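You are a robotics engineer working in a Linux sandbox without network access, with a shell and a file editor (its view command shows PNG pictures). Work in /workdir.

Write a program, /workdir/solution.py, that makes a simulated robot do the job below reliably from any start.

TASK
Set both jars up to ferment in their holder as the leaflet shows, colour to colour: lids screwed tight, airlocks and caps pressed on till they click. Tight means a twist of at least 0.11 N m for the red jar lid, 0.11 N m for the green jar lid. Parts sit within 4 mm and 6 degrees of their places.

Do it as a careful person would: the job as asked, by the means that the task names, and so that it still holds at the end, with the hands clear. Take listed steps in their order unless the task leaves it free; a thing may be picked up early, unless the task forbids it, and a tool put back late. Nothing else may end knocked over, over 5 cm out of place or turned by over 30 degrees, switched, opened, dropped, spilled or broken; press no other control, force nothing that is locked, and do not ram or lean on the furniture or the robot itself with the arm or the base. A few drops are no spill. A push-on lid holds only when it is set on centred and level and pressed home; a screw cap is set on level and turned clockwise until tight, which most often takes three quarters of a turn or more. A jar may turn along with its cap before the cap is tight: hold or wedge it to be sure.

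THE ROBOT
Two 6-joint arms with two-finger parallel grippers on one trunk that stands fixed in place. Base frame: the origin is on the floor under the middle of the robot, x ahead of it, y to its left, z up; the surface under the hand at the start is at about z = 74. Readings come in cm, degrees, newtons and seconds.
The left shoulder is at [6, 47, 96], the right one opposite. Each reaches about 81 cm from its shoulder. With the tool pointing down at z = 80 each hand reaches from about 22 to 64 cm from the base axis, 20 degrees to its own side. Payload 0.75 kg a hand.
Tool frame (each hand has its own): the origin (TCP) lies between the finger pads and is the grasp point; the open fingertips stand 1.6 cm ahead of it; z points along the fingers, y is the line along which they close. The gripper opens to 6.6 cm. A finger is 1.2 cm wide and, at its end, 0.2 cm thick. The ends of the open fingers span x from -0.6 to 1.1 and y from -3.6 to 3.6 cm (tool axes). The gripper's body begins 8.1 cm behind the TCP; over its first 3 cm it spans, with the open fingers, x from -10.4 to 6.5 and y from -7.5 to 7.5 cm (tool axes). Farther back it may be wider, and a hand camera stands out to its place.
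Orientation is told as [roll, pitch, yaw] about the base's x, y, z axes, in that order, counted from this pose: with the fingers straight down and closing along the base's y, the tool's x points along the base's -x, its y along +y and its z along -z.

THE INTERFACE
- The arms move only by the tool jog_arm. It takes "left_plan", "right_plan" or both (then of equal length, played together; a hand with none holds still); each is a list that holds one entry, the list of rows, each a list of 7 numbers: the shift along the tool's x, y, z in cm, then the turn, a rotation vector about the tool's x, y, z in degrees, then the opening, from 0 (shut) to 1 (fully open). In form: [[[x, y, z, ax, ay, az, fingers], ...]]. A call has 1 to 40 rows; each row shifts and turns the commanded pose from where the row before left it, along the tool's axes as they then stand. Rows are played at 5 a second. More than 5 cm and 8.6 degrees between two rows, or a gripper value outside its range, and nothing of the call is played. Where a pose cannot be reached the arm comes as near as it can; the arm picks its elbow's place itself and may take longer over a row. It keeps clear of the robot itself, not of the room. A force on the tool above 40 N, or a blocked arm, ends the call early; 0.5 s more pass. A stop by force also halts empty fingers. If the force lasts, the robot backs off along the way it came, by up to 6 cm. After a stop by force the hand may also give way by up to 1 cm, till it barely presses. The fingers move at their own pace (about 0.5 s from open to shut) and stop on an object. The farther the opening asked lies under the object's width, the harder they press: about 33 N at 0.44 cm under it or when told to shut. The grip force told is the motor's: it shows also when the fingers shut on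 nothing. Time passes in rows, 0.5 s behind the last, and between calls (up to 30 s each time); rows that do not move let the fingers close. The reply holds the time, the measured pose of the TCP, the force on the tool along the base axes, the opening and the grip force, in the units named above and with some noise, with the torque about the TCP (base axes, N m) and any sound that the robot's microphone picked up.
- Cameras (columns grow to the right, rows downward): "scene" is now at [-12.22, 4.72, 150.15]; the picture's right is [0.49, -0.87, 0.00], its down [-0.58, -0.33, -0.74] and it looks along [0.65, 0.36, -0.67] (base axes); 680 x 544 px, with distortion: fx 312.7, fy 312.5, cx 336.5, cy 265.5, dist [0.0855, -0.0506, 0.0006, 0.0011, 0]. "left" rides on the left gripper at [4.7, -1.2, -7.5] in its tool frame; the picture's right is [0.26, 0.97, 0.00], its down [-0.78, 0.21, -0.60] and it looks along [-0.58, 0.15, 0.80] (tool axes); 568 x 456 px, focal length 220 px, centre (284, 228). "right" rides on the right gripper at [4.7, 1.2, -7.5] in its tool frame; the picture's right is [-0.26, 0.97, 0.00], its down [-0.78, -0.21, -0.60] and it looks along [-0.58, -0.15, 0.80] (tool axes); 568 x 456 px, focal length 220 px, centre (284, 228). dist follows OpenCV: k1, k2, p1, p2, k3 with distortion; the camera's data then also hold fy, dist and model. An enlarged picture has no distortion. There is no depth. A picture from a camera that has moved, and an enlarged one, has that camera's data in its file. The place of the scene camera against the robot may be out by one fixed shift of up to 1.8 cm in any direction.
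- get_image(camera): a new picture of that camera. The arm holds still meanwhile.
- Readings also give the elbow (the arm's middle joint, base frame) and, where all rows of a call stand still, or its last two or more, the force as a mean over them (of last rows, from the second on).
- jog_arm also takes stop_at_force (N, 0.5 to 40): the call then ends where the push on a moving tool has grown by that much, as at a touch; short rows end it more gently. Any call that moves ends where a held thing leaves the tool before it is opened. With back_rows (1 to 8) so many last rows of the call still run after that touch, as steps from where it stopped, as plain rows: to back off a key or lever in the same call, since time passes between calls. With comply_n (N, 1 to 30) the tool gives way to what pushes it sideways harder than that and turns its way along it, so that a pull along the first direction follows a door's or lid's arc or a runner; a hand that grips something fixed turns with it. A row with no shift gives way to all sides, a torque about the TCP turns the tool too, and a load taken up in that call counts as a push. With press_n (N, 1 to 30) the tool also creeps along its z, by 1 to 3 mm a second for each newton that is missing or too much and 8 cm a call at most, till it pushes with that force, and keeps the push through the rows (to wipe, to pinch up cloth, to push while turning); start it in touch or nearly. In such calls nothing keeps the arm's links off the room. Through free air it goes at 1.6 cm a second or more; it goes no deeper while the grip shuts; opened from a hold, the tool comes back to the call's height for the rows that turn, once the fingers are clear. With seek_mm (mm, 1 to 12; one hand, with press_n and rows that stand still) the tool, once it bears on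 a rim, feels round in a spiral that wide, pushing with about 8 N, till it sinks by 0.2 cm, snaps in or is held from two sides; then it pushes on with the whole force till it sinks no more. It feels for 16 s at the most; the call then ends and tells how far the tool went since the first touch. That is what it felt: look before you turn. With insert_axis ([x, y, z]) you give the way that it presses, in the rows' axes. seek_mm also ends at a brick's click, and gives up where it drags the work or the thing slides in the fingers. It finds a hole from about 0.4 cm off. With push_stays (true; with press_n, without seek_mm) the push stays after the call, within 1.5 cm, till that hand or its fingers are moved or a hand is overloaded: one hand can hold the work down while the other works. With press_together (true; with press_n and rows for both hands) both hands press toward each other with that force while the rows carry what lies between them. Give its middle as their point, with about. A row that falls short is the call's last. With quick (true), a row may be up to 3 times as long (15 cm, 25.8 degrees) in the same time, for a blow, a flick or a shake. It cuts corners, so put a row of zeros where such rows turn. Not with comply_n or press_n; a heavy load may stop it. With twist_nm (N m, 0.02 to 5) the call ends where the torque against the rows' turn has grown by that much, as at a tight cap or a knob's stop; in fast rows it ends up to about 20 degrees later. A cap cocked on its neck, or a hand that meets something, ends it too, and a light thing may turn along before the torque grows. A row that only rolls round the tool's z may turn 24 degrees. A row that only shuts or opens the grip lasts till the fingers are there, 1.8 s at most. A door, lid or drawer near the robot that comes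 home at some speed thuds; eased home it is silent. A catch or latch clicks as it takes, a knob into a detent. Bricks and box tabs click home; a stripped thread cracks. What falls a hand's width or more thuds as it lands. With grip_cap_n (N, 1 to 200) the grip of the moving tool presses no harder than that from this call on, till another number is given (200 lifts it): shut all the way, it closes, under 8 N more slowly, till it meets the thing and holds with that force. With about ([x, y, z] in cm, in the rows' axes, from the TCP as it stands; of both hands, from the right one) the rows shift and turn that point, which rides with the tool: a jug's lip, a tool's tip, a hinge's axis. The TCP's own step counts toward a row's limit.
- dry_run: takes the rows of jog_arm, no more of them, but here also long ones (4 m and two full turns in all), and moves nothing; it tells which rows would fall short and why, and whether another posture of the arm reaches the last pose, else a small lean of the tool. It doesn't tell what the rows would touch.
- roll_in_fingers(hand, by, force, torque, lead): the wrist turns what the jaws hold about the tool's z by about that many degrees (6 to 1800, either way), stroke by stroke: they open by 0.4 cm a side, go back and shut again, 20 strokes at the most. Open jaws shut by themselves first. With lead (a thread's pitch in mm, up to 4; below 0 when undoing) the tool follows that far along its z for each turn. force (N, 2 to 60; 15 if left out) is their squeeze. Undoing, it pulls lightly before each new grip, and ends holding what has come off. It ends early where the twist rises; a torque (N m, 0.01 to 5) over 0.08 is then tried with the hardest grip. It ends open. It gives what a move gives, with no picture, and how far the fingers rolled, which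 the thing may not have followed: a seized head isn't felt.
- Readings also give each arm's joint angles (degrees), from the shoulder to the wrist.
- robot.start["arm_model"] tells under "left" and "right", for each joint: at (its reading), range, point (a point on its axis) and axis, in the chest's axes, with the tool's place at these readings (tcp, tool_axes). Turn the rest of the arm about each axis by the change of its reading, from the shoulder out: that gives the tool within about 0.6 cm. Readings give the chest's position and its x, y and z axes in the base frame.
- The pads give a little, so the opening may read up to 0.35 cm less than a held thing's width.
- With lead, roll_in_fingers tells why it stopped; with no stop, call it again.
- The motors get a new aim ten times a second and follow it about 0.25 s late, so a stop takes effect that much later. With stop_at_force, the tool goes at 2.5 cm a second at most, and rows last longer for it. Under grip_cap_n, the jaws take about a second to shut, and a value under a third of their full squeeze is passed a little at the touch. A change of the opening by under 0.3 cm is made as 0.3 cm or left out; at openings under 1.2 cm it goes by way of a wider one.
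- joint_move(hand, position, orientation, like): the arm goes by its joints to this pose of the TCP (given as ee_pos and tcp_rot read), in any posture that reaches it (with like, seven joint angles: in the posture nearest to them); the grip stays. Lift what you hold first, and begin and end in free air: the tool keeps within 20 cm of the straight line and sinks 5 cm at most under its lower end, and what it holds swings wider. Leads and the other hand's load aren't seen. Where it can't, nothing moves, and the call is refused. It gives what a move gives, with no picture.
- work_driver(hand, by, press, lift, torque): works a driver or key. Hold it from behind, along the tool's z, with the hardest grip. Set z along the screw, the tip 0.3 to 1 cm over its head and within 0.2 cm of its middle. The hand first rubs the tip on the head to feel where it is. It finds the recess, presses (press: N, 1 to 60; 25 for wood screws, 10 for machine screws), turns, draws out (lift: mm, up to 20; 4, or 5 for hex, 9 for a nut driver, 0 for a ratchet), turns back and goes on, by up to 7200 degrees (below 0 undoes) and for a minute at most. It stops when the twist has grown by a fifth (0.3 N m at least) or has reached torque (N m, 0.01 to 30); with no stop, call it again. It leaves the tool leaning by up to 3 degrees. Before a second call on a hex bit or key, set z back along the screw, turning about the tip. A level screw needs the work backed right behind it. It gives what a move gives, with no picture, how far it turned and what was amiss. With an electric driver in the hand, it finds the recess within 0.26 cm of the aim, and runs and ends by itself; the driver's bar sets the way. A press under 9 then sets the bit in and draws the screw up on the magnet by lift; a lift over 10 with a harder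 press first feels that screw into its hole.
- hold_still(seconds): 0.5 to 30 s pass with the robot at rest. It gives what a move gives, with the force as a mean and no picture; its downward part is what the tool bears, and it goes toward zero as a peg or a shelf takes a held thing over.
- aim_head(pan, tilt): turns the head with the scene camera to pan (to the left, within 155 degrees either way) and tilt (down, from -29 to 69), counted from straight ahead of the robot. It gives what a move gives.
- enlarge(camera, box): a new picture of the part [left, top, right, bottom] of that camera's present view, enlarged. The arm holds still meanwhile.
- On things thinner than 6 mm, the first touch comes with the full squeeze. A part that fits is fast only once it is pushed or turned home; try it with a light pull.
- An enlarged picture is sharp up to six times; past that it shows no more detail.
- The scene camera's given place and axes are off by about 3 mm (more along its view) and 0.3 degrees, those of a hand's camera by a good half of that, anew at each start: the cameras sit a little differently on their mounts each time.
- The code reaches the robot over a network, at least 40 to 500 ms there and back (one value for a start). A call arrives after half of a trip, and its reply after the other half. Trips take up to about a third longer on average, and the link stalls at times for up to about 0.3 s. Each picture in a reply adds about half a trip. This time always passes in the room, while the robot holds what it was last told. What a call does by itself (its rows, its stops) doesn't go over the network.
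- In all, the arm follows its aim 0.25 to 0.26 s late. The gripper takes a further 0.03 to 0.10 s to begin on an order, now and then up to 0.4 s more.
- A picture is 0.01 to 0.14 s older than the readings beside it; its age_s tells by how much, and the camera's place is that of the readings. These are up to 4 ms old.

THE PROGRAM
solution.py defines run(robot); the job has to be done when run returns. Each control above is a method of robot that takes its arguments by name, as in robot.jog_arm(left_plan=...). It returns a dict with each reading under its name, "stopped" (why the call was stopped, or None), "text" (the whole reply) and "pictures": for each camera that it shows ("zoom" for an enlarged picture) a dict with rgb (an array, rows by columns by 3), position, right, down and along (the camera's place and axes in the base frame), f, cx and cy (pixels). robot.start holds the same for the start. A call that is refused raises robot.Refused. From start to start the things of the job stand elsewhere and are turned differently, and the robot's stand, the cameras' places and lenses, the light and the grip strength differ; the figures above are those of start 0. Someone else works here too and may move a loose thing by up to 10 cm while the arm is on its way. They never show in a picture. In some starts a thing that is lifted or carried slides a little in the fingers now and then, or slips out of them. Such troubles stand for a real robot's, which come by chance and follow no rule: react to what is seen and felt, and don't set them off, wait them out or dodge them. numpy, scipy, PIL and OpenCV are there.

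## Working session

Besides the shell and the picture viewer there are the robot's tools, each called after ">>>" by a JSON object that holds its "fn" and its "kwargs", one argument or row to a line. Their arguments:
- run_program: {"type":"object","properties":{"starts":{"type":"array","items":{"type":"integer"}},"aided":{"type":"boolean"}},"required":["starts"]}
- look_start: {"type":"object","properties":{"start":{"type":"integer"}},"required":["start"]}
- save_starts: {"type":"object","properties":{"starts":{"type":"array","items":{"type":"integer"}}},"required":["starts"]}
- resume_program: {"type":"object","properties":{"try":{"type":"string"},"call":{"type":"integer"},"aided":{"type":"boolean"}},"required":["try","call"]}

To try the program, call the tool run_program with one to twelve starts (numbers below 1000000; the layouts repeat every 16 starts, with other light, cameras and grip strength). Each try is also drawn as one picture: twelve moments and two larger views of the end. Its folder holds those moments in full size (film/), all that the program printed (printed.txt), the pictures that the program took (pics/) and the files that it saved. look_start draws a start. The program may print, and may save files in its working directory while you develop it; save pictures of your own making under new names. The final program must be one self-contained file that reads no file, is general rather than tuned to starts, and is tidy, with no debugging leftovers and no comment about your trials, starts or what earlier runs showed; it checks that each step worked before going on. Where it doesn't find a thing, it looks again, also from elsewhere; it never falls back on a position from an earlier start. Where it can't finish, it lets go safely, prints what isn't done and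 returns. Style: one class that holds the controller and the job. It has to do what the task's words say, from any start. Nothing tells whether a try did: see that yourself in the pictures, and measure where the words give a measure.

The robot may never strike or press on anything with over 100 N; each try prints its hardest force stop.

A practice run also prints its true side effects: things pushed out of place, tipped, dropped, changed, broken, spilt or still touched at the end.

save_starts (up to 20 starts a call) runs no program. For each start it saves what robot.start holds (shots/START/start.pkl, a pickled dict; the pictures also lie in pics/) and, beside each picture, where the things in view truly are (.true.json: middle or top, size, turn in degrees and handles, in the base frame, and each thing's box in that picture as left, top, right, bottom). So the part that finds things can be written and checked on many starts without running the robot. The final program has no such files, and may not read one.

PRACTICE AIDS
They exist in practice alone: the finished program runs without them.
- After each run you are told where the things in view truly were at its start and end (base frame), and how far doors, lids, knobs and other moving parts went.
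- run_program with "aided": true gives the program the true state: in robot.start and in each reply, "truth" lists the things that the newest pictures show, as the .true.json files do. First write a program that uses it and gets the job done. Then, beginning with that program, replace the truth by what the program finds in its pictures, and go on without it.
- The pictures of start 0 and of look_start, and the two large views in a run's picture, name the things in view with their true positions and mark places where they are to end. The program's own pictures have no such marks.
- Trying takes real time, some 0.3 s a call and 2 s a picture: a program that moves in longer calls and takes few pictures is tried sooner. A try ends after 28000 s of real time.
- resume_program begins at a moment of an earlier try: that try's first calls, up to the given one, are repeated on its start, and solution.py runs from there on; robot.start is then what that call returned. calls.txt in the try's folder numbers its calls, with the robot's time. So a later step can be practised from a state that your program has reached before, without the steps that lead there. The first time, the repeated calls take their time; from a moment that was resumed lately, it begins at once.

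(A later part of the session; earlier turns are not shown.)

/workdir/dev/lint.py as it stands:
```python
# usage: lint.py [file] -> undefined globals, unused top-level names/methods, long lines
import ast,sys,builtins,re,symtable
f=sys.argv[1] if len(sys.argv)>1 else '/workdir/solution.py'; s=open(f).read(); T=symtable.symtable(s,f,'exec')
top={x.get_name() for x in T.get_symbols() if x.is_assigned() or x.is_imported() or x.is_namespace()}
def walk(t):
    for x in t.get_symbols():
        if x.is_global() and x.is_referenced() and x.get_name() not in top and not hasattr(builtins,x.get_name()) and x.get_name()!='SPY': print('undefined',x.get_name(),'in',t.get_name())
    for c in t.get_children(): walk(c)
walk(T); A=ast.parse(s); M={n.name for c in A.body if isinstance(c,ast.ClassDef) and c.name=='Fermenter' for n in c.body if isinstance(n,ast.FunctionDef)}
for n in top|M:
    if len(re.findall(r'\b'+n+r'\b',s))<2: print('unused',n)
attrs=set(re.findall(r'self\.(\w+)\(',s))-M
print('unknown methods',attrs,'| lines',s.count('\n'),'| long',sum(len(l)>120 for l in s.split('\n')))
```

View /workdir/pics/a.png

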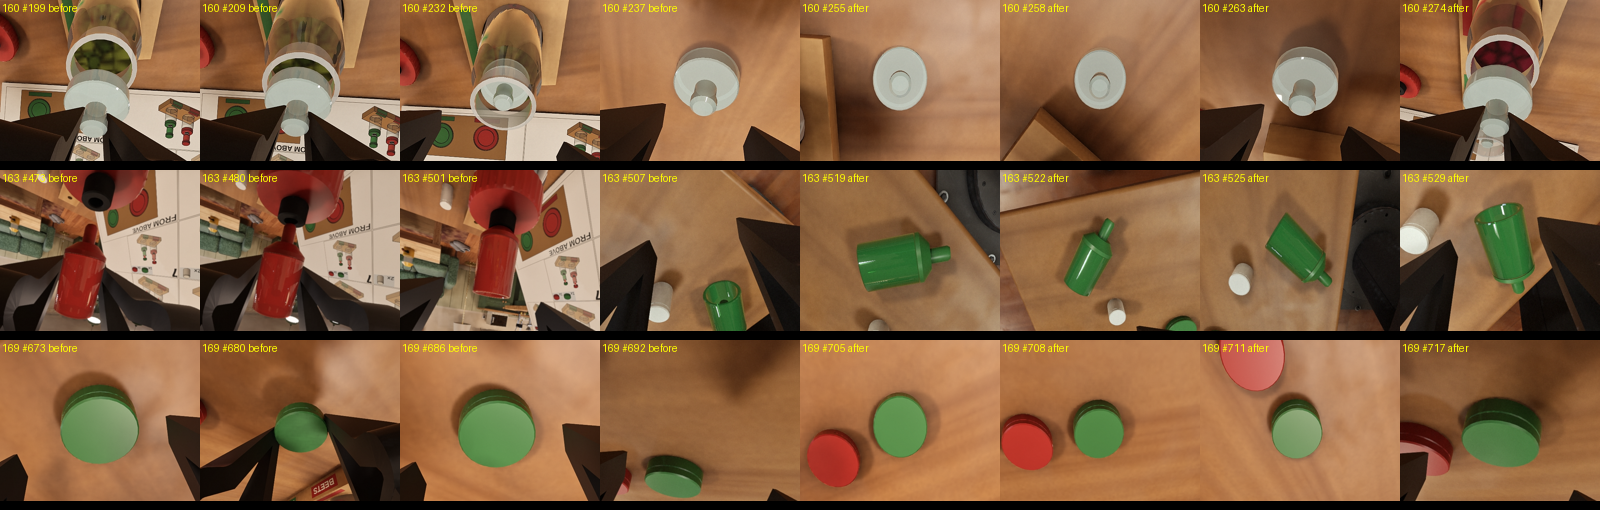

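```bash
cd /workdir; cmp solution.py runs/064_start170/solution.py && echo "solution.py is the file that was tried"; python3 dev/lint.py; sed -n 1,22p solution.py; echo ...; grep -n "^class \|^def run" solution.py; grep -n "#" solution.py | cut -c1-150; grep -niE "truth|trial|debug|note\(|open\(|pickle|imwrite|\.save\(|print\(" solution.py
```

```text
solution.py is the file that was tried
unused __init__
unknown methods set() | lines 1922 | long 0
"""Sets two jars up to ferment: jars, weights, lids, airlocks, floats and caps, in that order.

The head camera maps the table. Each arm is calibrated against that map with its hand camera,
which then guides every grasp and every fit. Lengths are in cm, angles in degrees.
"""
from contextlib import suppress
from functools import partial
from types import SimpleNamespace as Record

import cv2
import numpy as np
from scipy.optimize import least_squares
from scipy.spatial.transform import Rotation

# ---------------------------------------------------------------- geometry and kinematics

UP = np.array([0.0, 0.0, 1.0])
TABLE = 74.0
TOOL_DOWN = np.diag([-1.0, 1.0, -1.0])
SHOULDER = {"left": np.array([6.0, 47.0, 96.0]), "right": np.array([6.0, -47.0, 96.0])}
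UPPER_ARM, FOREARM, HAND = np.hypot(30, 6), 30.0, 20.0
ELBOW_RISE = np.degrees(np.arctan2(30, 6))
...
1222:class Fermenter:
1921:def run(robot):
15:# ---------------------------------------------------------------- geometry and kinematics
117:# ---------------------------------------------------------------- the things and their looks
119:# Round things stand on their origin, with z as their axis. profile: (radius, height) of the outside;
120:# rings: sharp circular edges; under: those that show only from below; paint: (radius, height, colour) samples,
121:# None being the thing's own colour; pitches: the angles from upright at which it rests, the usual one first.
145:# Wooden blocks: half length, half width, height; holes: distance from the middle and radius.
148:# Rings that show through a jar's glass: the top of the filling and the lower end of the neck.
150:# The colours of a jar on its side, clear of its label and of its dull foot.
262:# ---------------------------------------------------------------- pictures
462:# ---------------------------------------------------------------- the map of the table
706:# ---------------------------------------------------------------- grasps, clearance and routes
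708:# level: where the pads take the part; overlap: how far the fingertips are to reach past that point; floor: how low
709:# they may reach on it; width: the opening then; slack, release: how much wider the fingers open to take it and to
710:# let go of it; base: the kind of thing whose mouth takes it; gap: how far above that mouth its foot is lined up;
711:# play: how far aside it still goes in; and how far below the mouth its foot is when the hand has lowered it (reach)
712:# and in the end (seated).
727:# Where the pads take a part that has fallen over, and the slants from which a flat part falls upright.
749:# In the tool's frame: the finger rail, the motor, the bracket opposite the hand camera, and the hand camera.
1128:# ---------------------------------------------------------------- the arms' own errors
1130:# N m for each degree that a joint is held off its command.
1132:# How far off the joints' zeros, the arm's stand, and the hand camera's place and aim are likely to be.
1210:# ---------------------------------------------------------------- the controller and the job
1235:    # ---- moving
1355:    # ---- seeing
1523:    # ---- the step in hand
1561:    # ---- fetching
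1681:    # ---- seating
1828:    # ---- the job
1896:                print("Trouble:", trouble)
1918:        print("Not done: " + ", ".join(undone) if undone else "Both jars are set up.")
```

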